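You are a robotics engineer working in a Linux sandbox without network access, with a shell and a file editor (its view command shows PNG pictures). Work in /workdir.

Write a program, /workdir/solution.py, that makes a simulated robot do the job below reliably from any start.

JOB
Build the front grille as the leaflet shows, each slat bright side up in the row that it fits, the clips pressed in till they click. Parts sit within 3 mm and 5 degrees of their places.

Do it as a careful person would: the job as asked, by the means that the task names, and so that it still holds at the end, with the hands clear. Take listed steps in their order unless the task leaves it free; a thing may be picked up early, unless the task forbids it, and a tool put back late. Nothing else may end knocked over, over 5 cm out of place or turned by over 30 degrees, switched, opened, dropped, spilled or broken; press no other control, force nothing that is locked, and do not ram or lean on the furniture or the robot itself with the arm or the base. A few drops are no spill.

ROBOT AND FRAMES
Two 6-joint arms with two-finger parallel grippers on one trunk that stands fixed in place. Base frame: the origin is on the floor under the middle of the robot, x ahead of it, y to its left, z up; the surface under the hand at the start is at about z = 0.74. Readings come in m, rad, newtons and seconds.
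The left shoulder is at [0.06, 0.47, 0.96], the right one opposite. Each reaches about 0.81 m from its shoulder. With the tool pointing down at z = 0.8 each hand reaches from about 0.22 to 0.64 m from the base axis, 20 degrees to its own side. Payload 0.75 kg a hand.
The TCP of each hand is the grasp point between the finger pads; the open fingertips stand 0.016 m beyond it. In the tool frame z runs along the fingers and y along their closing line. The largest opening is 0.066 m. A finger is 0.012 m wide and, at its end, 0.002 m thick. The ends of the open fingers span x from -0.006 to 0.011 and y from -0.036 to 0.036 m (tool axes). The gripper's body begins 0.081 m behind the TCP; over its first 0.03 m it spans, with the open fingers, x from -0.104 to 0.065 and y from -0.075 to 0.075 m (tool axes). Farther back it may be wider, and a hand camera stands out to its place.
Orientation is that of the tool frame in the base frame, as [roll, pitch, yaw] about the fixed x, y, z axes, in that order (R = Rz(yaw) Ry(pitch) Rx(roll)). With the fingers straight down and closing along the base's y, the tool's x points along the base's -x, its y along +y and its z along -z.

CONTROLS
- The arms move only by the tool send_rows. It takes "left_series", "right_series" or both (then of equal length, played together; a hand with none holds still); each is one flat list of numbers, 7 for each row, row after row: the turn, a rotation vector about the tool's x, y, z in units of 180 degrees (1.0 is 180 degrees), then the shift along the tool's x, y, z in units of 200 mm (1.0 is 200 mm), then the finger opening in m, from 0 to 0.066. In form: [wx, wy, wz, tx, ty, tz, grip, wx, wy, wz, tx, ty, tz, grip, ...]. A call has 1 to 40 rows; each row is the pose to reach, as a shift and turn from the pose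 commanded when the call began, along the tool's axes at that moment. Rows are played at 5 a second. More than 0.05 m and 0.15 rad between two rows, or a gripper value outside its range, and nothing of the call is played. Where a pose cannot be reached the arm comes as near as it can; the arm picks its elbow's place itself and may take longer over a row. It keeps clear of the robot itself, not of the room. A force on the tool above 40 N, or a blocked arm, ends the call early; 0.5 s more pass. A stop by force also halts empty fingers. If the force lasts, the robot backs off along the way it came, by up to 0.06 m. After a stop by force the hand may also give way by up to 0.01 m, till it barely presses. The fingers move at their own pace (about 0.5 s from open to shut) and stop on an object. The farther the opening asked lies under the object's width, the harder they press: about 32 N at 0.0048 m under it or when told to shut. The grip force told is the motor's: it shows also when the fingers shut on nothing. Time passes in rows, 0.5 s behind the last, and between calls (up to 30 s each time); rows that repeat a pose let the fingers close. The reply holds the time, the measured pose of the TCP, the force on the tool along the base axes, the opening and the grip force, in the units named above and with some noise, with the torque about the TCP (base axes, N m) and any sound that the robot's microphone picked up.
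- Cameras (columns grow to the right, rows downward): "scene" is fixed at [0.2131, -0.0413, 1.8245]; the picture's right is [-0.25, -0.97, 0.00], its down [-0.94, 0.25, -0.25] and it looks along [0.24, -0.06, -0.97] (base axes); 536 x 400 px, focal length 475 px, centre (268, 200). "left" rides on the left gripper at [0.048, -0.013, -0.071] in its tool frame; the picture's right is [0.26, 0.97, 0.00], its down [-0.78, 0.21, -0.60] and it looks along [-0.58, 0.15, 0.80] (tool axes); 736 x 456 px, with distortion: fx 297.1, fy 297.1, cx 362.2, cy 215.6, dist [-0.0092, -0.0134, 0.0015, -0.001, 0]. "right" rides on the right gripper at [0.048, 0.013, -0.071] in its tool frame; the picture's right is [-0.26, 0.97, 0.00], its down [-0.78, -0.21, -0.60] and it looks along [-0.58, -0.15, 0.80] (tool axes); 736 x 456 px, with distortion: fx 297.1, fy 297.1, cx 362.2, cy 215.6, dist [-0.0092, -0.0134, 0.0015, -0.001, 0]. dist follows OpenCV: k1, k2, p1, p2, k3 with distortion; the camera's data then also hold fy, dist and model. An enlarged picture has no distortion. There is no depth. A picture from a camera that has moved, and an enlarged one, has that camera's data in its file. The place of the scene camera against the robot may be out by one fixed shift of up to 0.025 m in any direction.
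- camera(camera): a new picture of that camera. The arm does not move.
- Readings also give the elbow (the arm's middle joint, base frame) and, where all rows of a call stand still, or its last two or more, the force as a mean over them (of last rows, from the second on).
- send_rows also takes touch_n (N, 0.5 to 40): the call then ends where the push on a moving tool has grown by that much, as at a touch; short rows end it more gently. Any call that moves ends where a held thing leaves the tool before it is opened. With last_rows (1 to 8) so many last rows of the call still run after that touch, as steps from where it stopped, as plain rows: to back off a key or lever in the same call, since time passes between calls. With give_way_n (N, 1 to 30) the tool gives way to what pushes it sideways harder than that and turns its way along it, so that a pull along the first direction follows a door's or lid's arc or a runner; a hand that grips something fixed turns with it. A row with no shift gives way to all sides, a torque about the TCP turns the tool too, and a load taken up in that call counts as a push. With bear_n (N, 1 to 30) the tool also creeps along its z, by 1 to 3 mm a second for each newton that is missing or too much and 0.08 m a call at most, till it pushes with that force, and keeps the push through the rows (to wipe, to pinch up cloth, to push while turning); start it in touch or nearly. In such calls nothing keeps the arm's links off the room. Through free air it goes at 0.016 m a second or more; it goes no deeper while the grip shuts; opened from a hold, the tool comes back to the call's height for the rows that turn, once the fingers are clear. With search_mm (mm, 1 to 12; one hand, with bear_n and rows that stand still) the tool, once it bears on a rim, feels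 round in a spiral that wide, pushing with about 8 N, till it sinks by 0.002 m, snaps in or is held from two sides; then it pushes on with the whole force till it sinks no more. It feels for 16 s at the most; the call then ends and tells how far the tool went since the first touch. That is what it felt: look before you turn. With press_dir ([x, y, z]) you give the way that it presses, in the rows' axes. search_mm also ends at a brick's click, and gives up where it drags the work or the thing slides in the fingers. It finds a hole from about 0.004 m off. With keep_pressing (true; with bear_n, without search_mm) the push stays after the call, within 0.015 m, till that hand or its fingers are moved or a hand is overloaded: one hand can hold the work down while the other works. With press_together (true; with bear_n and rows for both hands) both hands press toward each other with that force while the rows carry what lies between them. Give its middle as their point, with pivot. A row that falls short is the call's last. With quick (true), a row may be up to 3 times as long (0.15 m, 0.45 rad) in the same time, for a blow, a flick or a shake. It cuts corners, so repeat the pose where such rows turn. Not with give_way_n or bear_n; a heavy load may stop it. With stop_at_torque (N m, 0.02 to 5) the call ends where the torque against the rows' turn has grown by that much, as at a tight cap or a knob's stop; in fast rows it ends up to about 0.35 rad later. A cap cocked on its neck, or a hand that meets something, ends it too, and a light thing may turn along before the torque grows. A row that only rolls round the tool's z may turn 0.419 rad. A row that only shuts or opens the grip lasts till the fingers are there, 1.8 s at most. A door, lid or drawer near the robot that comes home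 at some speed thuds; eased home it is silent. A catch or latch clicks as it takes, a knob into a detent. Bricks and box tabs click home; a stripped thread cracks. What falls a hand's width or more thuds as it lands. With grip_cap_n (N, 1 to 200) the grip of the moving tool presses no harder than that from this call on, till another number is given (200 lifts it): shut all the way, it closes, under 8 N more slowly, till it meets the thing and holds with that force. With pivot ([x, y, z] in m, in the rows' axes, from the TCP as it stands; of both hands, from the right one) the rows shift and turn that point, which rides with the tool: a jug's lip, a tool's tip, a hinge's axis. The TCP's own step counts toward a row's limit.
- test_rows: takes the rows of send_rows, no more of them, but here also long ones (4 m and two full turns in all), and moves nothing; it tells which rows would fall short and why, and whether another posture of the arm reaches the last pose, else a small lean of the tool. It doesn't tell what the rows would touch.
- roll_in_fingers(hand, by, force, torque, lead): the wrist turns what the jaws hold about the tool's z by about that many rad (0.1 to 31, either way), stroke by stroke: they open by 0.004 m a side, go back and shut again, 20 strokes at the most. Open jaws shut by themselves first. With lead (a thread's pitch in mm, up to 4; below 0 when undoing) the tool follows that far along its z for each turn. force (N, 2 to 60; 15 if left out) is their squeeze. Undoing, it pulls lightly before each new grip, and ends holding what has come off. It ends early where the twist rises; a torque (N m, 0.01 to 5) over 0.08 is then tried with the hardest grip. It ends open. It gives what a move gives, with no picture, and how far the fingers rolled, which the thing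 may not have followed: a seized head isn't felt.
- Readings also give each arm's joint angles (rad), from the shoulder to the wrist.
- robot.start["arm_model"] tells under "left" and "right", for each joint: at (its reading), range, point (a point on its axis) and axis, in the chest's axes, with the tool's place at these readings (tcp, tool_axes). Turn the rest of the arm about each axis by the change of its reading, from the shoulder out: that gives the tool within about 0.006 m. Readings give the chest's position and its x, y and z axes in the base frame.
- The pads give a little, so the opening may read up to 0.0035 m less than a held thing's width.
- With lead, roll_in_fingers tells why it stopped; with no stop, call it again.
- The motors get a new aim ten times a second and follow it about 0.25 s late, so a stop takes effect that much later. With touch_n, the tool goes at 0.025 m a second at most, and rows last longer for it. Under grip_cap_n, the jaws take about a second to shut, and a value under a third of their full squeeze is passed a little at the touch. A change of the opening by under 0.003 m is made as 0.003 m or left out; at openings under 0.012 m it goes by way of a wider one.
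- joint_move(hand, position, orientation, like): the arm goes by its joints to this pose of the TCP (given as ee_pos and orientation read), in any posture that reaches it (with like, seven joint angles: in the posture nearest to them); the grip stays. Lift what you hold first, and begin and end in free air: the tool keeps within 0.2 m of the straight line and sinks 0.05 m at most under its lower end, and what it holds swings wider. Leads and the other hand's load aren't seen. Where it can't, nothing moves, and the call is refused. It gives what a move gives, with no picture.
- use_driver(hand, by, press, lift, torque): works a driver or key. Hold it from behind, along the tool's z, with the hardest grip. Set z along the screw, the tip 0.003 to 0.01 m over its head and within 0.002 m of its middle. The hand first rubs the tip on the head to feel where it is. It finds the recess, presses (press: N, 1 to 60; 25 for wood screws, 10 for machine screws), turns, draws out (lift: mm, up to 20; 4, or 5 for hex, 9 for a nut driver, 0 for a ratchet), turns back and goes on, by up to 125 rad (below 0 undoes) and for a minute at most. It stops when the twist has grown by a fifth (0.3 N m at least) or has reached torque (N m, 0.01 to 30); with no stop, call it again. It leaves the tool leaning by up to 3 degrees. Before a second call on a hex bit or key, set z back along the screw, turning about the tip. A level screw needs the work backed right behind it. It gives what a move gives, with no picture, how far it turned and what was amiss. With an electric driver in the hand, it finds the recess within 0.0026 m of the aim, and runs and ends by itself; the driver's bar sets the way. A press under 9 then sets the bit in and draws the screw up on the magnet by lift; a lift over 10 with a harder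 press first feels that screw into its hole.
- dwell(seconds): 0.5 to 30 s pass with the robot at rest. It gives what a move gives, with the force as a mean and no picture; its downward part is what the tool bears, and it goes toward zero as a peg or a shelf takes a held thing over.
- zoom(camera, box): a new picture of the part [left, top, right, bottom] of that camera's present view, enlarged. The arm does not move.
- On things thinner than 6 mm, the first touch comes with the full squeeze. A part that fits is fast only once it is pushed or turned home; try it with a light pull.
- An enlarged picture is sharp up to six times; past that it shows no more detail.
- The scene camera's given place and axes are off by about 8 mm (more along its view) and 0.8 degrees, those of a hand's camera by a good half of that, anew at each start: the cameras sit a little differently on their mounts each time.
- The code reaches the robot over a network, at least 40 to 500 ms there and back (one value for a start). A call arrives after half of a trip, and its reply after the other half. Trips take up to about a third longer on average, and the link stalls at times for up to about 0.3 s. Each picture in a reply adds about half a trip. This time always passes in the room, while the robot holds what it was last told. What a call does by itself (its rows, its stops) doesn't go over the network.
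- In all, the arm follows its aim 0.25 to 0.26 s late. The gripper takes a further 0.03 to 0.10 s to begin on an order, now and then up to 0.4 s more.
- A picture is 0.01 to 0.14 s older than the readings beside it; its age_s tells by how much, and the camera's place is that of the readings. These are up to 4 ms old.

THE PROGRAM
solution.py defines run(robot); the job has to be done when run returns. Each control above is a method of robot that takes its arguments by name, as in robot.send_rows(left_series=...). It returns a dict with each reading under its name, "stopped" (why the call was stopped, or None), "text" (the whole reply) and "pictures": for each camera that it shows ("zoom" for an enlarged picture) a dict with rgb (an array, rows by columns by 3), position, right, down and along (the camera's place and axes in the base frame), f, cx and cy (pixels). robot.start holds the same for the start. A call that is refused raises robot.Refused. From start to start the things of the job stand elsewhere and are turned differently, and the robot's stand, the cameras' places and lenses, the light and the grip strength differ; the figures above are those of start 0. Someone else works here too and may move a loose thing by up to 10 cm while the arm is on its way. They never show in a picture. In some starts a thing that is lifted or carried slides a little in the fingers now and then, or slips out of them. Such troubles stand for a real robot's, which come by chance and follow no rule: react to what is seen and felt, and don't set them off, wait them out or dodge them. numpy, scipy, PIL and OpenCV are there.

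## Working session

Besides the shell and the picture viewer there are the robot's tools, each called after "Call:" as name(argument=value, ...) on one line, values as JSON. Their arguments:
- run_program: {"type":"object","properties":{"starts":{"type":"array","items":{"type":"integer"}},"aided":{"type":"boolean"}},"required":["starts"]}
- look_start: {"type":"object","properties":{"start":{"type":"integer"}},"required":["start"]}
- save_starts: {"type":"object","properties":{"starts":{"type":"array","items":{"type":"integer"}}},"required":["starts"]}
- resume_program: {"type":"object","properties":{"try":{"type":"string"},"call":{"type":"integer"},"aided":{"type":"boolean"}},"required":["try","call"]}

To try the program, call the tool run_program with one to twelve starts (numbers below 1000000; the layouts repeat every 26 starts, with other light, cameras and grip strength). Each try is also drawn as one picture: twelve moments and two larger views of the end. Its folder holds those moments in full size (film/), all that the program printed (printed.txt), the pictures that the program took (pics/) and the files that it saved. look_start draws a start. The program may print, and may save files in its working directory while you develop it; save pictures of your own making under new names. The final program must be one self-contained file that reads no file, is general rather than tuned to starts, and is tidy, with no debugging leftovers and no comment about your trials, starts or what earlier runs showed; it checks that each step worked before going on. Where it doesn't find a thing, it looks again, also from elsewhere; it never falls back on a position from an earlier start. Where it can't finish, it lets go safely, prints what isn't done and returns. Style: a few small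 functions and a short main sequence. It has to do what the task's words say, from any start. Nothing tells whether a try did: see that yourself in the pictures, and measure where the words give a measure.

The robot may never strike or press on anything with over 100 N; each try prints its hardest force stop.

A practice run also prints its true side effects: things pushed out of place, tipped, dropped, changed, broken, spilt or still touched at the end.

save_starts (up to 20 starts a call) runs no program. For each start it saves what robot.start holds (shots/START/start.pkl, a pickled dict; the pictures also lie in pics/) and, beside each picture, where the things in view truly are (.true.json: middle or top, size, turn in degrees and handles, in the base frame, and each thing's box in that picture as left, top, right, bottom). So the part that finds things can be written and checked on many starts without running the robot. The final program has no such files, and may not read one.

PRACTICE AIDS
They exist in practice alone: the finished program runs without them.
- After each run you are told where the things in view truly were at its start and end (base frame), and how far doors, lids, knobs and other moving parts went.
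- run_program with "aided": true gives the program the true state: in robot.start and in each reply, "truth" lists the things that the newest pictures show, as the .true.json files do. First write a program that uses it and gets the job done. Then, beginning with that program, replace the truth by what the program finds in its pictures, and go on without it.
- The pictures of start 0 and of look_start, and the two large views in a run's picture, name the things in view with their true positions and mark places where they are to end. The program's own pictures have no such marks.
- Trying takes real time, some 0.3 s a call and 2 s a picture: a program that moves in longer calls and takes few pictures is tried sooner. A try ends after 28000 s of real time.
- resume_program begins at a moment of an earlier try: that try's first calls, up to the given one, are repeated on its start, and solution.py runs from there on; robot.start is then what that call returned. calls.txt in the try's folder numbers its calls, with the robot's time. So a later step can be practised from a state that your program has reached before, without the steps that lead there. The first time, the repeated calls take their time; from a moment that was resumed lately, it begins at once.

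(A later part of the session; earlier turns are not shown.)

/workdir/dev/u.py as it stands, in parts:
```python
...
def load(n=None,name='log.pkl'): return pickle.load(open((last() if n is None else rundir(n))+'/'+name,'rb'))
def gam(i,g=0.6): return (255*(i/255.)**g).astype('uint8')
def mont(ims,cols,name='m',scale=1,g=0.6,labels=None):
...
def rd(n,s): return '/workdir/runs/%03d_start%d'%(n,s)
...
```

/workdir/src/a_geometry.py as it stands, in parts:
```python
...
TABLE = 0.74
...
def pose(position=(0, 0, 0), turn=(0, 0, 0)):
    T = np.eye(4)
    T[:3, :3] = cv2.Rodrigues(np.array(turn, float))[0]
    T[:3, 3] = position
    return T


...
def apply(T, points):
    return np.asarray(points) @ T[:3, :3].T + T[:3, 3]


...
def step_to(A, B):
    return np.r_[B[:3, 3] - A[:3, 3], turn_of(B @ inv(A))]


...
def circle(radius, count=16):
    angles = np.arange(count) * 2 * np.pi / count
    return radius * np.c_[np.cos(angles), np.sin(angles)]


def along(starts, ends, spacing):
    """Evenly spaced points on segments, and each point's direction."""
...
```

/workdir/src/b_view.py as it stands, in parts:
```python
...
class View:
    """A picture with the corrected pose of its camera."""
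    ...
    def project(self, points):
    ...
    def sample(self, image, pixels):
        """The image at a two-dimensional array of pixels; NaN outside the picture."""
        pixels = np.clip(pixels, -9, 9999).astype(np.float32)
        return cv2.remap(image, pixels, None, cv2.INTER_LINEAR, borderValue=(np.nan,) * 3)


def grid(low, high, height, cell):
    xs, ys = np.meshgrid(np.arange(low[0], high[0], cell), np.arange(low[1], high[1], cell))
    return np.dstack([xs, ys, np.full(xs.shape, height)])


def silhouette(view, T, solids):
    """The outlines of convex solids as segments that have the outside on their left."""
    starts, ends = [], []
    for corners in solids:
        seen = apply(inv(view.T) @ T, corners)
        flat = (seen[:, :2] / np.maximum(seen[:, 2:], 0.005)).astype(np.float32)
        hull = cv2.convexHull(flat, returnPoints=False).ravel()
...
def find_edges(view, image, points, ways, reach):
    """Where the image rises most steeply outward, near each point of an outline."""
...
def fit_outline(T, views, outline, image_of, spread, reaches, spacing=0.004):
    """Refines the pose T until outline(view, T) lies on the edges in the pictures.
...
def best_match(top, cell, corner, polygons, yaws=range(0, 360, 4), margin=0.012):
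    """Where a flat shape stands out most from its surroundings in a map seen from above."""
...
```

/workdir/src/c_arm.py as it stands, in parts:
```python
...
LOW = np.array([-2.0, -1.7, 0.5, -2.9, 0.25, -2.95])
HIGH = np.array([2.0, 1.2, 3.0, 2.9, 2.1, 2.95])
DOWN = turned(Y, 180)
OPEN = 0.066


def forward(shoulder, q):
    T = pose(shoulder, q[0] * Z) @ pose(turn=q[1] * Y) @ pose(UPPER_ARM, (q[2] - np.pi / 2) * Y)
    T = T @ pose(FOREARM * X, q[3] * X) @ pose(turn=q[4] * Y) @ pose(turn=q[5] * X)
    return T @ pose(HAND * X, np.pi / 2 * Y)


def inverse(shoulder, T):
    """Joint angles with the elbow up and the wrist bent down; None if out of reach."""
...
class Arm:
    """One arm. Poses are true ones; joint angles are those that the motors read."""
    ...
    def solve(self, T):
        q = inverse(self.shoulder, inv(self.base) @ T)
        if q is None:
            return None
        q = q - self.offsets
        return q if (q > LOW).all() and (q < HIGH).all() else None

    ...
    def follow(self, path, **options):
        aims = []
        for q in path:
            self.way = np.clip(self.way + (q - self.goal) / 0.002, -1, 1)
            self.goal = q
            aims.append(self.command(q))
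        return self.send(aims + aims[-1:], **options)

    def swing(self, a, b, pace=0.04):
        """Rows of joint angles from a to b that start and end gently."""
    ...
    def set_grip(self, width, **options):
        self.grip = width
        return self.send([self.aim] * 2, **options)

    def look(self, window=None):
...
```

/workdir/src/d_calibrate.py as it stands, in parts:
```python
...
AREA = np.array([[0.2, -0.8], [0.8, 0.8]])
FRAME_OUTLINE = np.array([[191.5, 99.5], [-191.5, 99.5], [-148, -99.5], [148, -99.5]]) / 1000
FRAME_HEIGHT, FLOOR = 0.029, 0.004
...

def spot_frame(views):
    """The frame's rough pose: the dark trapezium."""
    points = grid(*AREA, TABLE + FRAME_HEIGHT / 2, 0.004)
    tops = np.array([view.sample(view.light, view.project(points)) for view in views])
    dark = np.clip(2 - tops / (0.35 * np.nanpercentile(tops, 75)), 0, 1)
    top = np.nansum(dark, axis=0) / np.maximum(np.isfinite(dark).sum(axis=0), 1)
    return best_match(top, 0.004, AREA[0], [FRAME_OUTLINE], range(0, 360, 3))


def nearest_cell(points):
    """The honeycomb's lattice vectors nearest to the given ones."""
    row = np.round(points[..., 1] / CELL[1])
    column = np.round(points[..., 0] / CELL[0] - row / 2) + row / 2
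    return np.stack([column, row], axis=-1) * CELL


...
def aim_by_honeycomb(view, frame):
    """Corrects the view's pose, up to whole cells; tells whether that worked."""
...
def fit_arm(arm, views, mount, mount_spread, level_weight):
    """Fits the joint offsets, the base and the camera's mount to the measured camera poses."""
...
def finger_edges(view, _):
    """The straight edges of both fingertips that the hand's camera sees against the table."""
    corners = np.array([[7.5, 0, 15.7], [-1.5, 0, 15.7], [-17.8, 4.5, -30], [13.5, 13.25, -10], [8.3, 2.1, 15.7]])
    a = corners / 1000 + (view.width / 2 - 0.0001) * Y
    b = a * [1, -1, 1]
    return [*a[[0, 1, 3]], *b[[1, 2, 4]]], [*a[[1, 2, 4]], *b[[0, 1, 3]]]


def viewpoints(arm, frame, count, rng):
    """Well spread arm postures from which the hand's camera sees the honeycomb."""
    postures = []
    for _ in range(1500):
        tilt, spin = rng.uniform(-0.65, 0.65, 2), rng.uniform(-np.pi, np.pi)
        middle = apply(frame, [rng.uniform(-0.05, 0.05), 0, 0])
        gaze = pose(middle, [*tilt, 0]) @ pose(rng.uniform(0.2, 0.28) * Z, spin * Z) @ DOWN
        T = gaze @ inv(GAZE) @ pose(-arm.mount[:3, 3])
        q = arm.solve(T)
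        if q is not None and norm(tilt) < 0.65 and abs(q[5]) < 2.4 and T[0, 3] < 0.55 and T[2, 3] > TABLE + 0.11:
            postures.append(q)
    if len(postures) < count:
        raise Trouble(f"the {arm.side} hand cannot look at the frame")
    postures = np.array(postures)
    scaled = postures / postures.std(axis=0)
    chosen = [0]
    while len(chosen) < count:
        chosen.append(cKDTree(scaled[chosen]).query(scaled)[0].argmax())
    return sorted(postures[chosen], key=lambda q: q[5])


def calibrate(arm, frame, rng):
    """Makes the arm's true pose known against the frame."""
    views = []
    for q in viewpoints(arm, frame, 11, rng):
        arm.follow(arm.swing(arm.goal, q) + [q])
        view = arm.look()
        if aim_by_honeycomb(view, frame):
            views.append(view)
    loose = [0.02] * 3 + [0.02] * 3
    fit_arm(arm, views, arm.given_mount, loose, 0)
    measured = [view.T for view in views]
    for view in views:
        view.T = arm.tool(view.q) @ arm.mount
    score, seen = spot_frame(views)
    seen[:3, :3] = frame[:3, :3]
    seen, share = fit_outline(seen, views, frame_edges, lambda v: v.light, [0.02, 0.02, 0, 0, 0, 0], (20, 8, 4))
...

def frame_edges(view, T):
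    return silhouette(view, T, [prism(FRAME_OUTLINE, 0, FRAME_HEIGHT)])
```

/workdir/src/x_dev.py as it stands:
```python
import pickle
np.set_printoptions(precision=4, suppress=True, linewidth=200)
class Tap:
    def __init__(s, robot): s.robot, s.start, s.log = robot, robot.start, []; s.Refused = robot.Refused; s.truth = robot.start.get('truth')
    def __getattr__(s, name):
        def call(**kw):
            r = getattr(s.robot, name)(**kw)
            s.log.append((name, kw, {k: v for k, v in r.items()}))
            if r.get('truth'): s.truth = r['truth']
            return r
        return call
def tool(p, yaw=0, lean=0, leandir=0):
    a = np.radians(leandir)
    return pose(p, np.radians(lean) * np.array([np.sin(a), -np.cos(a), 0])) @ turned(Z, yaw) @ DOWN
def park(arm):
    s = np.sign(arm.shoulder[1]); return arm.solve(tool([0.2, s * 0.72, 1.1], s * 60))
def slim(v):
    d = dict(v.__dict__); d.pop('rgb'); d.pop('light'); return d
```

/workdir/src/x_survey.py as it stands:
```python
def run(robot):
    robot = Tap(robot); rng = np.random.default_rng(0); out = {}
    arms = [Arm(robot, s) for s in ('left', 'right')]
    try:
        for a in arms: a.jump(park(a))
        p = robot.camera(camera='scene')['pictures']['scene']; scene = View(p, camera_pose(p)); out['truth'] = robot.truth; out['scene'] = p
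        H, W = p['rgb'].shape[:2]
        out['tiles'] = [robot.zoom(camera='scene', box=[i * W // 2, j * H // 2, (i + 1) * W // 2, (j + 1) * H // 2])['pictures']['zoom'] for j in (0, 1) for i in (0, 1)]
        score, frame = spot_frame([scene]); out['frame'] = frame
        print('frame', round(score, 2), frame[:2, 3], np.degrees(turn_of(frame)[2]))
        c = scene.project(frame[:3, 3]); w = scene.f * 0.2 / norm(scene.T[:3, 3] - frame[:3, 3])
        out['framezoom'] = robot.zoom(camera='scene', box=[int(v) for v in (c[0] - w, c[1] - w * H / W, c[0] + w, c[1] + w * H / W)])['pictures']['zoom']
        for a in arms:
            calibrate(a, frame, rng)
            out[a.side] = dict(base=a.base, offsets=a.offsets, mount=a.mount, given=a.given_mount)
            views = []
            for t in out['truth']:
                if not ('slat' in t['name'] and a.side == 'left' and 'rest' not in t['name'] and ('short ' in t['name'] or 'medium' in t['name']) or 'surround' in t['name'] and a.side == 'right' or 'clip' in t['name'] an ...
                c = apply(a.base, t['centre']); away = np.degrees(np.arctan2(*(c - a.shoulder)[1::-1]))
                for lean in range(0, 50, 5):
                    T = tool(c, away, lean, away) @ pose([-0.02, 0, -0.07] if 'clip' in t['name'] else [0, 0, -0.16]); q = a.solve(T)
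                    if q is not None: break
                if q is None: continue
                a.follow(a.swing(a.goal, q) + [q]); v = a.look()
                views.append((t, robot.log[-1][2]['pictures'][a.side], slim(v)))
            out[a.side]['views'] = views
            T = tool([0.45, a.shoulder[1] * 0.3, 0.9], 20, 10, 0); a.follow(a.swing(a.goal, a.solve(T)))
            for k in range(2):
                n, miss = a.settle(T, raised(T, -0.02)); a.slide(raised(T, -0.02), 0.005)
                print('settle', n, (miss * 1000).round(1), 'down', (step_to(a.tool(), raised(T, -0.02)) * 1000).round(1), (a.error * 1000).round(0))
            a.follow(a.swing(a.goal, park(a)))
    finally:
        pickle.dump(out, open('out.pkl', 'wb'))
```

View /workdir/runs/013_start0/film.png

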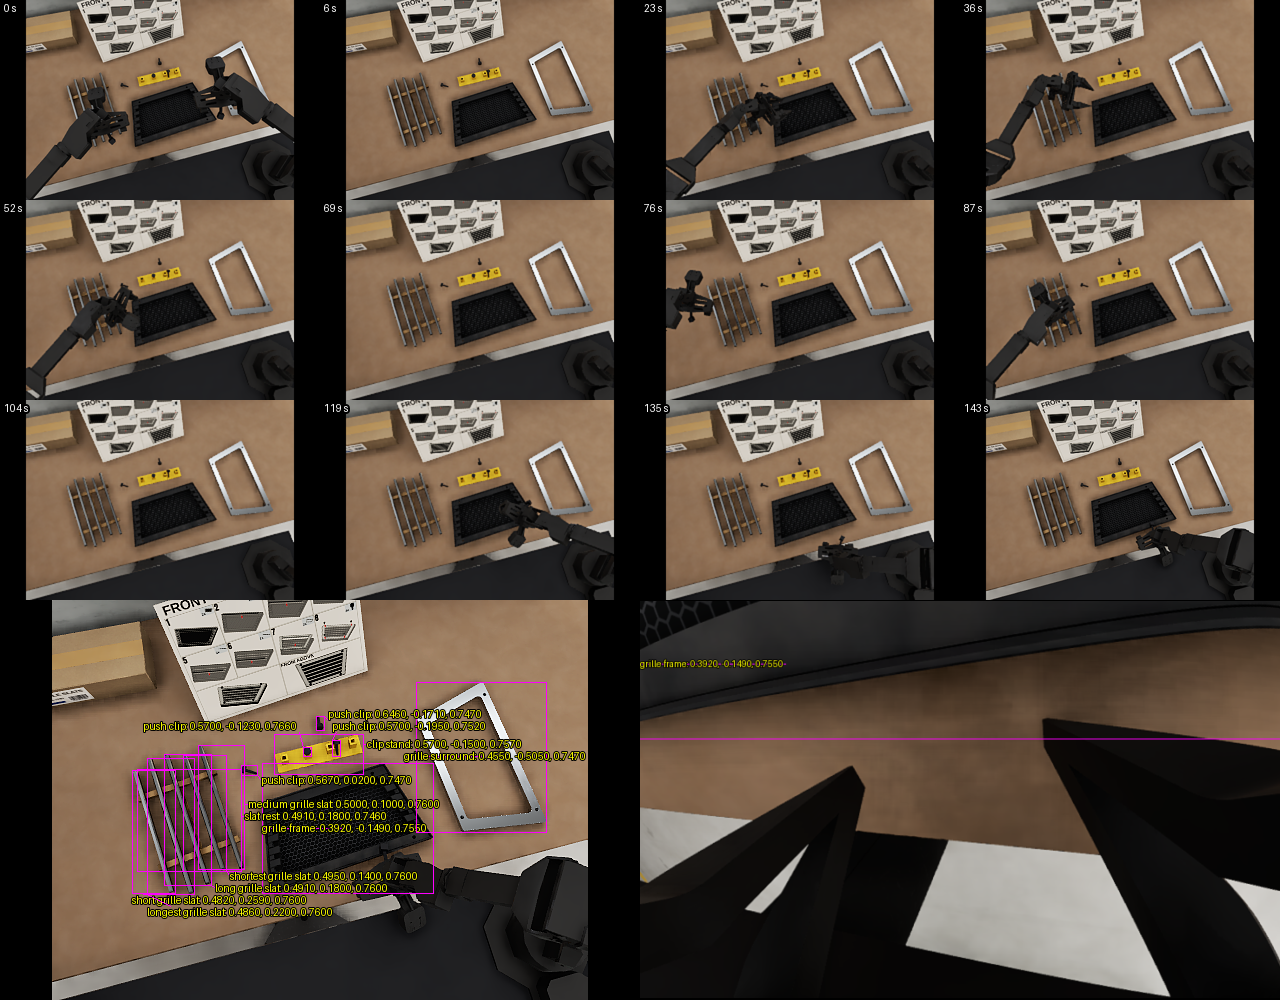

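```bash
cd /workdir; python3 - <<'EOF'
import glob,json,cv2,sys
sys.path.insert(0,'dev')
for f in sorted(glob.glob('src/[a-d]_*.py')): exec(open(f).read())
from u import mont
np.set_printoptions(precision=3,suppress=True,linewidth=200)
for s,side in ((0,'right'),(7,'left'),(18,'left')):
  ims=[]
  for f in sorted(glob.glob(f'runs/013_start{s}/pics/*{side}.json')):
    p=json.load(open(f)); print(f[-14:],p['position'],p['along']); ims.append(cv2.imread(f[:-4]+'png')[...,::-1])
  mont(ims,4,f'a{s}',0.45)
EOF
tail -28 runs/013_start0/calls.txt
```

```text
000_right.json [0.2734, -0.2554, 1.1413] [0.5642, -0.16, -0.8101]
067_right.json [0.3812, -0.001, 0.9288] [-0.2551, -0.4031, -0.8789]
069_right.json [0.508, -0.264, 0.9357] [-0.4911, 0.6457, -0.5847]
072_right.json [0.3507, -0.269, 0.9639] [-0.0533, 0.7463, -0.6636]
074_right.json [0.2555, -0.2007, 0.9502] [0.376, -0.179, -0.9091]
077_right.json [0.2733, -0.0638, 0.952] [0.1272, -0.2945, -0.9471]
080_right.json [0.235, -0.1605, 0.8964] [-0.3992, 0.1769, -0.8996]
082_right.json [0.2319, -0.225, 0.8949] [-0.2924, 0.1283, -0.9476]
085_right.json [0.3285, -0.2211, 0.8548] [-0.6276, 0.0437, -0.7773]
087_right.json [0.3287, -0.2208, 0.8546] [-0.6271, 0.041, -0.778]
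089_right.json [0.297, -0.2085, 0.8451] [-0.4554, 0.2203, -0.8626]
092_right.json [0.2967, -0.2086, 0.8449] [-0.4557, 0.2195, -0.8626]
/000_left.json [0.2809, 0.1209, 1.0883] [0.5694, 0.1634, -0.8057]
/012_left.json [0.403, -0.1051, 0.9338] [0.213, 0.4084, -0.8877]
/014_left.json [0.4966, 0.0154, 0.9377] [-0.4088, -0.2579, -0.8755]
/017_left.json [0.3626, -0.0885, 0.9287] [0.4627, 0.3503, -0.8144]
/019_left.json [0.3691, -0.0362, 0.9604] [0.4094, 0.1659, -0.8972]
/022_left.json [0.5166, 0.0312, 0.9302] [-0.2758, -0.1545, -0.9487]
/024_left.json [0.4186, 0.0836, 0.9686] [-0.1496, -0.3586, -0.9214]
/028_left.json [0.3308, -0.0674, 0.9667] [0.2253, -0.4188, -0.8797]
/030_left.json [0.4858, 0.0451, 0.9709] [-0.2596, -0.734, -0.6276]
/033_left.json [0.3446, -0.0563, 0.9857] [0.0383, -0.1968, -0.9797]
/036_left.json [0.3553, -0.0141, 0.9683] [0.0872, -0.1797, -0.9799]
/038_left.json [0.4527, 0.0172, 0.9495] [-0.3255, -0.4963, -0.8049]
/000_left.json [0.3128, 0.1994, 1.098] [0.5643, 0.1623, -0.8094]
/012_left.json [0.3518, 0.0821, 0.9562] [0.1467, 0.1575, -0.9766]
/014_left.json [0.3172, -0.0183, 0.9364] [0.3957, 0.6612, -0.6374]
/017_left.json [0.5473, 0.1411, 0.9714] [-0.4897, 0.1619, -0.8568]
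/019_left.json [0.3334, -0.0359, 0.9409] [0.5367, 0.6557, -0.5311]
/022_left.json [0.4308, 0.2465, 0.9631] [-0.3178, -0.3241, -0.891]
/024_left.json [0.3562, 0.1754, 0.9434] [-0.0476, -0.3081, -0.9502]
/027_left.json [0.4066, 0.1825, 0.9805] [0.419, -0.179, -0.8901]
/030_left.json [0.3095, 0.1463, 0.9684] [0.071, -0.2781, -0.9579]
/032_left.json [0.3509, 0.0528, 0.9878] [-0.0134, -0.0694, -0.9975]
/035_left.json [0.5062, 0.0903, 0.9323] [-0.5719, -0.4266, -0.7006]
/037_left.json [0.426, 0.1325, 0.945] [-0.2921, -0.633, -0.7169]
46 91.1 s send_rows
47 93.5 s send_rows
48 95.6 s send_rows
49 97.4 s send_rows
50 103.6 s send_rows
51 111.7 s send_rows
52 112.0 s camera
53 115.8 s send_rows
54 116.1 s camera
55 119.1 s send_rows
56 119.4 s camera
57 124.2 s send_rows
58 124.5 s camera
59 127.9 s send_rows
60 128.2 s camera
61 131.2 s send_rows
62 132.2 s send_rows
63 132.5 s camera
64 134.4 s send_rows
65 134.7 s camera
66 137.3 s send_rows
67 137.6 s camera
68 138.9 s send_rows
69 139.2 s camera
70 140.8 s send_rows
71 141.0 s camera
72 142.3 s send_rows
73 142.6 s camera
```

```bash
cd /workdir/dev; cat > lib.py <<'EOF'
import glob,json,pickle,time,sys,os
for f in sorted(glob.glob('/workdir/src/[a-w]_*.py')): exec(compile(open(f).read(),f,'exec'))
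exec(open('/workdir/src/x_dev.py').read())
from u import mont,gam,rd
def pic(f):
    p=json.load(open(f)); p['rgb']=cv2.imread(f[:-4]+'png')[...,::-1].copy()
    for k in ('position','right','down','along','dist'):
        if k in p: p[k]=np.array(p[k],float)
    return p
def pics(n,s,kind='*'): return [pic(f) for f in sorted(glob.glob(rd(n,s)+f'/pics/*_{kind}.json')) if 'true' not in f]
class Fake:
    def __init__(s,start): s.start=pickle.load(open(f'/workdir/shots/{start%26}/start.pkl','rb')); s.queue=[]
    def camera(s,camera): return {'pictures':{camera:s.queue.pop(0)}}
    def zoom(s,camera,box): return {'pictures':{'zoom':s.queue.pop(0)}}
def asview(arm,p): arm.robot.queue=[p]; return arm.look()
def draw(view,T,outline,im=None,col=(0,255,0),spacing=0.004):
    im=gam(np.nan_to_num(view.rgb)).copy() if im is None else im
    P,_=along(*outline(view,T),spacing)
    for u in view.project(apply(T,P)):
        if abs(u).max()<5000: cv2.circle(im,(int(round(u[0])),int(round(u[1]))),1,col,-1)
    return im
EOF
cat > t2.py <<'EOF'
from lib import *
for s in (7,18,17,0):
    r=Fake(s); arm=Arm(r,'left'); frame=pickle.load(open(rd(13,s)+'/out.pkl','rb'))['frame']
    views=[asview(arm,p) for p in pics(13,s,'left')[1:12]]
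    T0=[v.T for v in views]
    ok=[aim_by_honeycomb(v,frame) for v in views]
    for v,T,o in zip(views,T0,ok): print(o,(step_to(T,v.T)*1000).round(0),end='; ')
    print()
    views=[v for v,o in zip(views,ok) if o]
    print(fit_arm(arm,views,arm.given_mount,[0.02]*6,0).round(1),arm.offsets,step_to(np.eye(4),arm.base),step_to(arm.given_mount,arm.mount))
    for v in views: v.T=arm.tool(v.q)@arm.mount
    score,seen=spot_frame(views); print(score,step_to(frame,seen))
    seen[:3,:3]=frame[:3,:3]
    seen2,share=fit_outline(seen,views,frame_edges,lambda v:v.light,[0.02,0.02,0,0,0,0],(20,8,4)); print(share,step_to(frame,seen2))
    mont([draw(v,seen2,frame_edges) for v in views],4,f'a{s}',0.5,1)
EOF
python3 t2.py
```

```text
True [ 9. -8.  2. 14. 40. 93.]; True [13.  1. -2.  4. 80. 46.]; True [  9. -11.   3.   7.  39.  97.]; True [16. -6.  3.  7. 58. 85.]; True [15. -2.  1. 20. 74. 42.]; True [ 12.  17.   0. -38.  75.  43.]; True [ -5. -12.  -2. -20.  20. 103.]; True [-1. -6. -1. 14. 61. 81.]; True [  2.  -9.  -0. -13.  25. 107.]; True [  0.  -6.  -0.  -9.  35. 106.]; True [-3. -9. -4. 10. 61. 86.]; 
[0.4 0.4 0.6 1.1 0.9 0.8 0.4 0.5 0.5 0.9 0.5] [ 0.019   0.0006 -0.0049 -0.0097  0.0412 -0.0669] [-0.0001  0.0017 -0.0009  0.002   0.0019  0.0037] [-0.0006 -0.0048 -0.0039  0.0039 -0.0025 -0.0022]
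0.48028602032013584 [0.24 0.22 0.   0.   0.   0.  ]
0.05141657922350472 [0.2399 0.2191 0.     0.     0.     0.    ]
True [-13.   6.   4. -12. -45. -49.]; True [ -9.  11.  -4. -19. -36. -62.]; True [-17.  -5.  -1.  17. -42. -14.]; True [-11.  15.  -7. -17. -43. -52.]; True [ -2. -20.   1.  43. -28. -25.]; True [ 10. -16.  -1.  55.   3. -45.]; True [ -6.  -0.  -5.  10. -44. -29.]; True [ 10.  10.   3.   2.   6. -78.]; True [-12.   8.   3. -12. -28. -66.]; True [ -8.  -3.  -2.   2. -46. -34.]; True [ -8.  -1.   3.  -3. -44. -45.]; 
[1.7 0.6 1.1 0.5 0.6 2.2 0.8 1.5 0.5 1.1 0.8] [-0.0326  0.0027  0.0051  0.0246 -0.0401 -0.0007] [ 0.0029  0.0023 -0.0042  0.0021 -0.0055 -0.0051] [ 0.0091  0.0003 -0.0021  0.004   0.0005 -0.0001]
0.4908744711623537 [ 0.316 -0.268  0.     0.     0.    -2.618]
0.0922242314647378 [ 0.3186 -0.2771  0.      0.      0.      0.    ]
True [ 10.  12.   3. -21.  26.  29.]; True [  7.   3.   3. -45.  21.  31.]; True [  5.   9.   2. -19.  36.  32.]; True [  2.   9.   4. -41.  29.  36.]; True [ -2.   8.   1. -24.  38.  37.]; True [ -4.  10.  -1. -47.  20.  27.]; True [  7.   8.  -2. -57.  40.  16.]; True [  2.  12.  -1. -54.  40.  23.]; True [  9.   8.  -0. -52.  46.  19.]; True [  7.   9.  -1. -58.  30.  13.]; True [ -0.  10.  -1. -45.  32.  29.]; 
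[1.6 0.6 1.1 0.8 0.8 1.2 1.2 0.7 0.7 0.7 0.2] [-0.0123 -0.0047 -0.0093 -0.0235 -0.0125 -0.0429] [-0.0079  0.0004 -0.0005  0.0004  0.0075 -0.0015] [ 0.001   0.0001  0.0025 -0.0001 -0.0054 -0.0012]
0.43236344514683206 [-0.004   0.328   0.      0.      0.      1.4661]
0.06038135593220339 [-0.0032  0.3206  0.      0.      0.      0.    ]
True [  4.  12.   5. -48.  22. -25.]; True [ -1.  16.  10. -37. -19.  45.]; True [  3.  12.   4. -48.  26. -21.]; True [  0.  19.  10. -61.  -2.   9.]; True [-13.  11.   8. -35. -19.  43.]; True [  4.  30.  12. -69. -18.  31.]; True [ 10.  13.   3. -30.  29. -14.]; True [ 18.  -1.  -3.   4.  49. -10.]; True [  5.  27.   5. -53.   1.   5.]; True [  7.   4.   2. -19.  30.  -6.]; True [ 10.   9.   3. -39.  26. -23.]; 
[2.3 1.2 0.9 0.8 0.8 0.7 1.1 2.8 1.  1.2 0.8] [ 0.0086  0.0001  0.006  -0.0581 -0.0405  0.0341] [ 0.0042 -0.0021  0.0004 -0.0021 -0.0037  0.0014] [ 0.0023  0.0021 -0.0035  0.0075 -0.0006  0.001 ]
0.4735676048738648 [-0.02   -0.044   0.      0.      0.      0.0524]
0.6405711472181191 [-0.0163 -0.0197  0.      0.      0.      0.    ]
```

```bash
cd /workdir/src; python3 - <<'EOF'
import re
p='d_calibrate.py'; s=open(p).read()
s=s.replace("return [*a[[0, 1, 3]], *b[[1, 2, 4]]], [*a[[1, 2, 4]], *b[[0, 1, 3]]]","return [*a[[1, 2, 4]], *b[[0, 1, 3]]], [*a[[0, 1, 3]], *b[[1, 2, 4]]]")
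s=s.replace("np.maximum(np.isfinite(dark).sum(axis=0), 1)","(np.isfinite(dark).sum(axis=0) + (len(views) - 1) / 5 + 1e-6).astype(np.float32)")
s=s.replace("and T[0, 3] < 0.55 and","and 0.29 < T[0, 3] < 0.55 and")
s=s.replace("        view = arm.look()\n","        view = arm.look()\n        view.hide(arm.tool(view.q), finger_solids(view.width), 15)\n")
open(p,'w').write(s)
p='b_view.py'; s=open(p).read()
s=s.replace('''borderValue=(np.nan,) * 3)
''','''borderValue=(np.nan,) * 3)

    def hide(self, T, solids, margin=5):
        """Blanks out what lies behind convex solids."""
        mask = np.zeros(self.light.shape, np.uint8)
        for corners in solids:
            points, _ = along(*silhouette(self, T, [corners]), 0.002)
            points = apply(T, points)
            pixels = self.project(points[apply(inv(self.T), points)[:, 2] > 0.004])
            if len(pixels):
                cv2.fillConvexPoly(mask, cv2.convexHull(np.int32(pixels)), 1)
        mask = cv2.dilate(mask, np.ones((2 * margin + 1,) * 2)) > 0
        self.rgb[mask] = self.light[mask] = np.nan
''')
open(p,'w').write(s)
p='c_arm.py'; s=open(p).read()
s=s.replace("HIGH = np.array([2.0, 1.2, 3.0, 2.9, 2.1, 2.95])","HIGH = np.array([2.0, 1.2, 2.3, 2.9, 1.9, 2.95])")
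s=s.replace('''OPEN = 0.066
''','''OPEN = 0.066
FINGER = np.array([[15.7, -1.5, 8.3, 2.2], [-10, -10.7, 13.5, 13.3],
                   [-30, -18, 22, 24], [-81, -30, 36, 42]]) / 1000


def finger_solids(width):
    """Each finger as convex pieces between its cross-sections (z, x from, x to, thickness)."""
    rings = [[[x, width / 2 + y, z] for x in (near, far) for y in (0, thick)] for z, near, far, thick in FINGER]
    return [np.array(a + b) * [1, side, 1] for a, b in zip(rings, rings[1:]) for side in (1, -1)]
''')
open(p,'w').write(s)
p='x_dev.py'; s=open(p).read()
s=s.replace("s.log.append((name, kw, {k: v for k, v in r.items()}))","""s.log.append((name, kw, {k: v for k, v in r.items() if k != 'pictures'})); s.pictures = r.get('pictures')
            if r.get('stopped'): print('STOP', len(s.log), name, r['stopped'])""")
s=s.replace("return arm.solve(tool([0.2, s * 0.72, 1.1], s * 60))","return np.array([s * 1.07, -0.1, 1.6, 0, 1.5, 0])")
open(p,'w').write(s)
p='x_survey.py'; s=open(p).read()
s=s.replace("robot.log[-1][2]['pictures'][a.side]","robot.pictures[a.side]").replace("        pickle.dump(out","        out['log'] = robot.log\n        pickle.dump(out")
open(p,'w').write(s)
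EOF
cd ../dev; sed -i 's/^    T0=\[v.T for v in views\]/    T0=[v.T for v in views]; [v.hide(arm.tool(v.q),finger_solids(v.width),15) for v in views]/; /for v,T,o in zip/d' t2.py; cat >> t2.py <<'EOF'
    if s in (0,17):
        tips=[View(p,arm.mount) for p in pics(13,s,'zoom')[5:7]]
        for v,w in zip(tips,(0.04,0.066)): v.width=w
        f,sh=fit_outline(np.eye(4),tips,finger_edges,lambda v:v.light,[0.001]*3+[0.004,0.004,0.05],(20,8,3,3),0.001); print('fing',sh,step_to(np.eye(4),f)*1000)
        v=asview(arm,pics(13,s,'left')[12]); im=gam(v.rgb); v.hide(arm.tool(v.q),finger_solids(0.066),0); im[np.isnan(v.light)]+=np.uint8([0,0,60])
        mont([draw(v,f,finger_edges,spacing=0.001) for v in tips]+[im],2,f'b{s}',1,1)
EOF
python3 t2.py
```

```text
[0.4 0.3 0.4 1.1 0.9 0.9 0.4 0.5 0.5 1.1 0.5] [ 0.0191  0.0008 -0.0052 -0.0097  0.0412 -0.0673] [-0.0001  0.0017 -0.001   0.002   0.002   0.0037] [-0.0006 -0.0048 -0.004   0.0038 -0.0026 -0.0018]
0.4201206 [-0.012   0.04    0.      0.      0.     -0.1047]
0.8542635658914729 [-0.0092  0.019   0.      0.      0.      0.    ]

[1.6 0.7 1.2 0.4 0.6 2.4 0.9 1.5 0.6 1.1 0.4] [-0.0326  0.003   0.0049  0.0246 -0.0401 -0.001 ] [ 0.003   0.0023 -0.0042  0.0021 -0.0056 -0.0052] [ 0.0091  0.0004 -0.0022  0.0039  0.0006  0.    ]
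0.3944994 [-0.04   -0.016   0.      0.      0.      3.0369]
0.42713178294573645 [-0.0368 -0.0158  0.      0.      0.      0.    ]

[1.6 0.6 1.1 0.8 0.8 1.2 1.2 0.7 0.6 0.8 0.3] [-0.0114 -0.0047 -0.0093 -0.0235 -0.0125 -0.0427] [-0.0083  0.0005 -0.0006  0.0004  0.0075 -0.0024] [ 0.001   0.0001  0.0024 -0.0001 -0.0054 -0.0015]
0.40134883 [-0.008  -0.012   0.      0.      0.     -0.0524]
0.8591439688715953 [-0.0039  0.0107  0.      0.      0.      0.    ]
fing 0.8291139240506329 [-1.1951  0.4693  0.4018  0.7737  0.042   1.3972]

[2.3 1.1 0.9 0.9 0.7 0.7 1.2 2.7 1.1 1.3 0.8] [ 0.0081 -0.0002  0.0062 -0.0581 -0.0405  0.0341] [ 0.0045 -0.002   0.0004 -0.002  -0.0038  0.0018] [ 0.0023  0.0021 -0.0034  0.0075 -0.0006  0.001 ]
0.4345217 [-0.02   -0.044   0.      0.      0.      0.0524]
0.8125472411186697 [-0.0163 -0.0195  0.      0.      0.      0.    ]
fing 1.0 [-1.3464  0.2797 -0.6164  0.3497  1.6866 -1.8927]
```

```bash
cd /workdir/src; python3 - <<'EOF'
p='d_calibrate.py'; s=open(p).read()
a=s.index('def spot_frame'); b=s.index('def nearest_cell')
s=s[:a]+'''def spot_frame(view):
    """The frame's rough pose: the dark trapezium."""
    top = view.sample(view.light, view.project(grid(*AREA, TABLE + FRAME_HEIGHT / 2, 0.004)))
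    dark = np.nan_to_num(np.clip(2 - top / (0.35 * np.nanmedian(top)), 0, 1))
    return best_match(dark, 0.004, AREA[0], [FRAME_OUTLINE], range(0, 360, 3))


'''+s[b:]
a=s.index('def calibrate'); b=s.index('def frame_edges')
s=s[:a]+'''def count_cells(arm, views, frame):
    """Shifts the views by whole cells till they agree with each other and with the frame's outline."""
    def contrast(shift):
        T, total = pose(frame[:3, :2] @ shift) @ frame, 0
        for view, (points, ways) in zip(views, outlines):
            rise = find_edges(view, view.light, apply(T, points), ways @ T[:3, :3].T, 1)[2]
            total += np.clip(rise - 15, 0, 25).sum()
        return total

    misses = [step_to(view.T, arm.tool(view.q) @ arm.mount)[:3] @ frame[:3, :2] for view in views]
    for view, miss in zip(views, misses):
        view.T = pose(frame[:3, :2] @ nearest_cell(miss - misses[0] + nearest_cell(misses[0]))) @ view.T
    outlines = [along(*frame_edges(view, frame), 0.01) for view in views]
    shifts = np.unique(nearest_cell(grid([-0.06] * 2, [0.06] * 2, 0, 0.004)).reshape(-1, 2), axis=0)
    shift = max(shifts, key=contrast)
    print('shift', shift, sorted(map(contrast, shifts))[-3:])
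    for view in views:
        view.T = pose(-frame[:3, :2] @ shift) @ view.T


def calibrate(arm, frame, rng):
    """Makes the arm's true pose known against the frame."""
    views = []
    for q in viewpoints(arm, frame, 11, rng):
        arm.follow(arm.swing(arm.goal, q) + [q])
        view = arm.look()
        if aim_by_honeycomb(view, frame):
            views.append(view)
    fit_arm(arm, views, arm.given_mount, [0.02] * 6, 0)
    for view in views:
        view.hide(view.T @ inv(arm.mount), finger_solids(view.width))
    count_cells(arm, views, frame)
    e1 = fit_arm(arm, views, arm.given_mount, [0.02] * 6, 1)
    m1 = arm.mount
    spot = pose([0.42, 1.3 * arm.shoulder[1], TABLE + 0.14]) @ DOWN
    arm.follow(arm.swing(arm.goal, arm.solve(spot)))
    tips = []
    for width in (0.04, OPEN):
        arm.set_grip(width)
        tips.append(arm.look((184, 90, 552, 318)))
        tips[-1].T = arm.mount
    fingers, share2 = fit_outline(np.eye(4), tips, finger_edges, lambda v: v.light,
                                  [0.001] * 3 + [0.004, 0.004, 0.05], (20, 8, 3, 3), 0.001)
    e2 = fit_arm(arm, views, inv(fingers) @ arm.mount, [0.0003] * 3 + [0.001, 0.001, 0.0003], 1)
    seen, share = fit_outline(frame, views, frame_edges, lambda v: v.light, [0.02, 0.02, 0, 0, 0, 0.02], (4, 3))
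    print(arm.side, len(views), 'outline %.2f fingers %.2f' % (share, share2), (step_to(frame, seen) * 1000).round(1), e1.max().round(1), e2.max().round(1),
          (step_to(np.eye(4), fingers) * 1000).round(1), (step_to(m1, arm.mount) * 1000).round(1))
    return views + tips


'''+s[b:]
open(p,'w').write(s)
EOF
sed -i 's/spot_frame(\[scene\])/spot_frame(scene)/' x_survey.py
cd ../dev; cat > t2.py <<'EOF'
from lib import *
for s in (7,18,17,0):
    r=Fake(s); arm=Arm(r,'left'); frame=pickle.load(open(rd(13,s)+'/out.pkl','rb'))['frame']
    r.queue=pics(13,s,'left')[1:12]+pics(13,0,'zoom')[5:7] if s!=17 else pics(13,s,'left')[1:12]+pics(13,17,'zoom')[5:7]
    arm.follow=lambda *a,**k:None; arm.goal=arm.q; arm.set_grip=lambda w:setattr(arm,'width',w)
    t=time.time(); V=calibrate(arm,frame,np.random.default_rng(0)); print(time.time()-t)
EOF
python3 t2.py
```

```text
shift [-0.0146 -0.0086] [np.float32(6625.714), np.float32(6640.7026), np.float32(10556.938)]
left 11 outline 0.84 fingers 0.12 [ 0.1 -0.2  0.   0.  -0.   0.2] 1.8 1.8 [ -0.7   0.1  -0.1  -0.2 -17.6 -40.9] [ 0.6  1.9 -0.1  0.   0.2 40.9]
3.3404273986816406
shift [ 0.0194 -0.0346] [np.float32(7088.749), np.float32(7224.694), np.float32(11498.113)]
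left 11 outline 0.82 fingers 1.00 [-0.  -0.2  0.  -0.   0.   0.4] 2.4 2.5 [ 5.6 -2.4  4.4 -1.9  0.2 -3.4] [ 0.   0.2 -0.2  0.1 -0.   3.4]
3.5060012340545654
shift [-0.0146 -0.0086] [np.float32(6727.7725), np.float32(6783.461), np.float32(11492.235)]
left 11 outline 0.85 fingers 0.83 [ 0.1 -0.2  0.  -0.   0.   0.8] 1.6 1.6 [-0.9  0.4 -0.1  0.8  0.1  1.1] [ 0.  -0.1  0.  -0.1 -0.  -1.2]
3.0277059078216553
shift [-0.0194  0.0173] [np.float32(7040.2046), np.float32(7227.7197), np.float32(11194.307)]
left 11 outline 0.84 fingers 1.00 [-0.1 -0.3  0.   0.   0.  -0.4] 2.7 2.6 [-1.3  0.1 -0.   0.7  1.7 -1.7] [ 0.1  0.1  0.  -0.1 -0.2  1.7]
3.4500811100006104
```

View /workdir/tmp/b0.png

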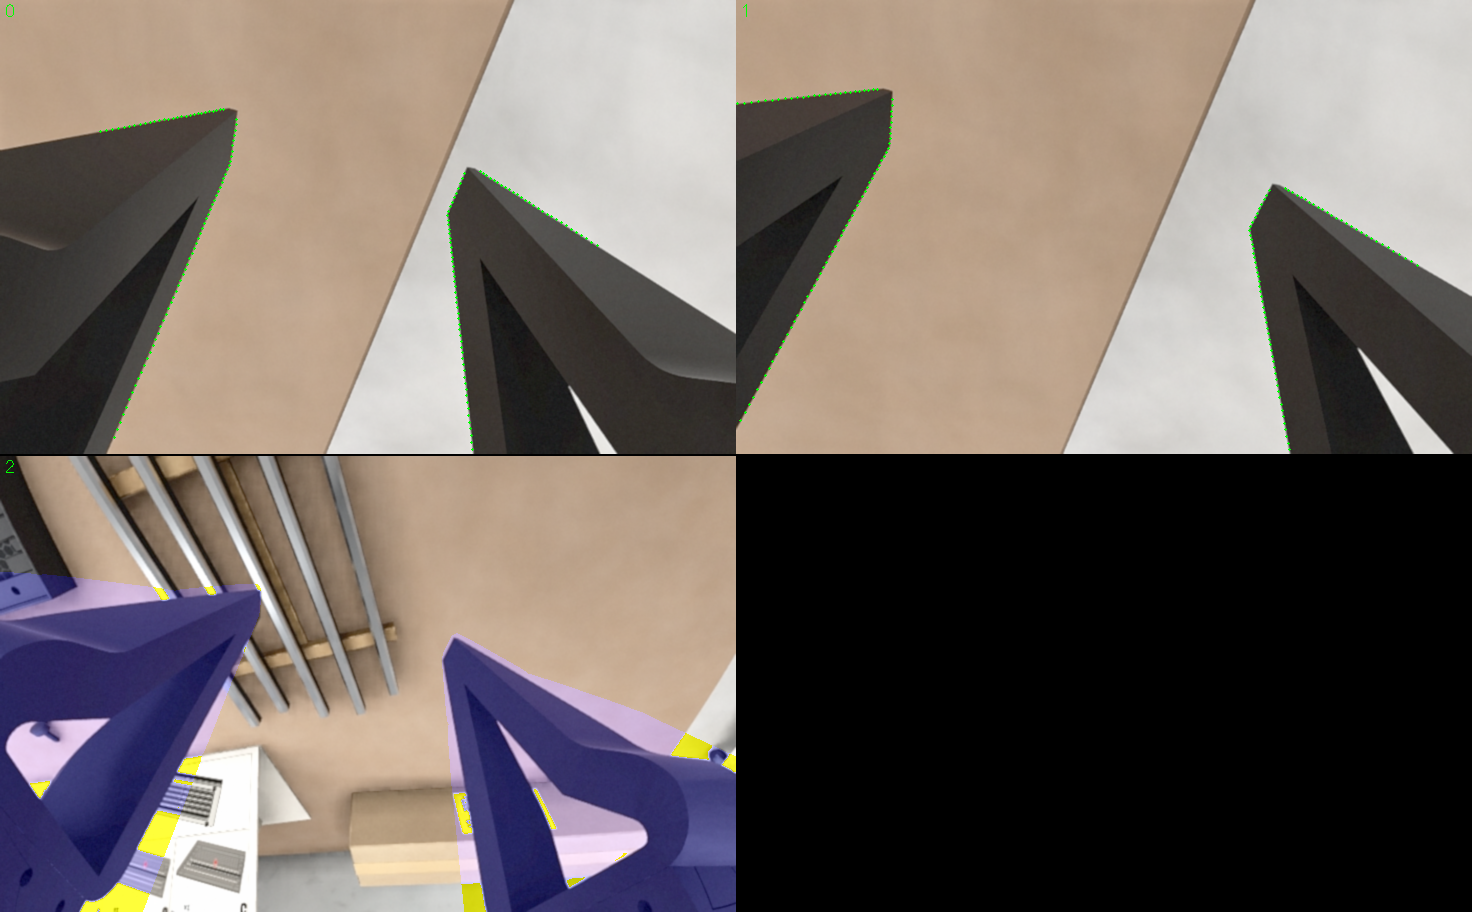

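```bash
cd /workdir/src; cat a_*.py b_*.py c_*.py d_*.py x_dev.py x_survey.py > ../solution.py
```

```text
(no output)
```

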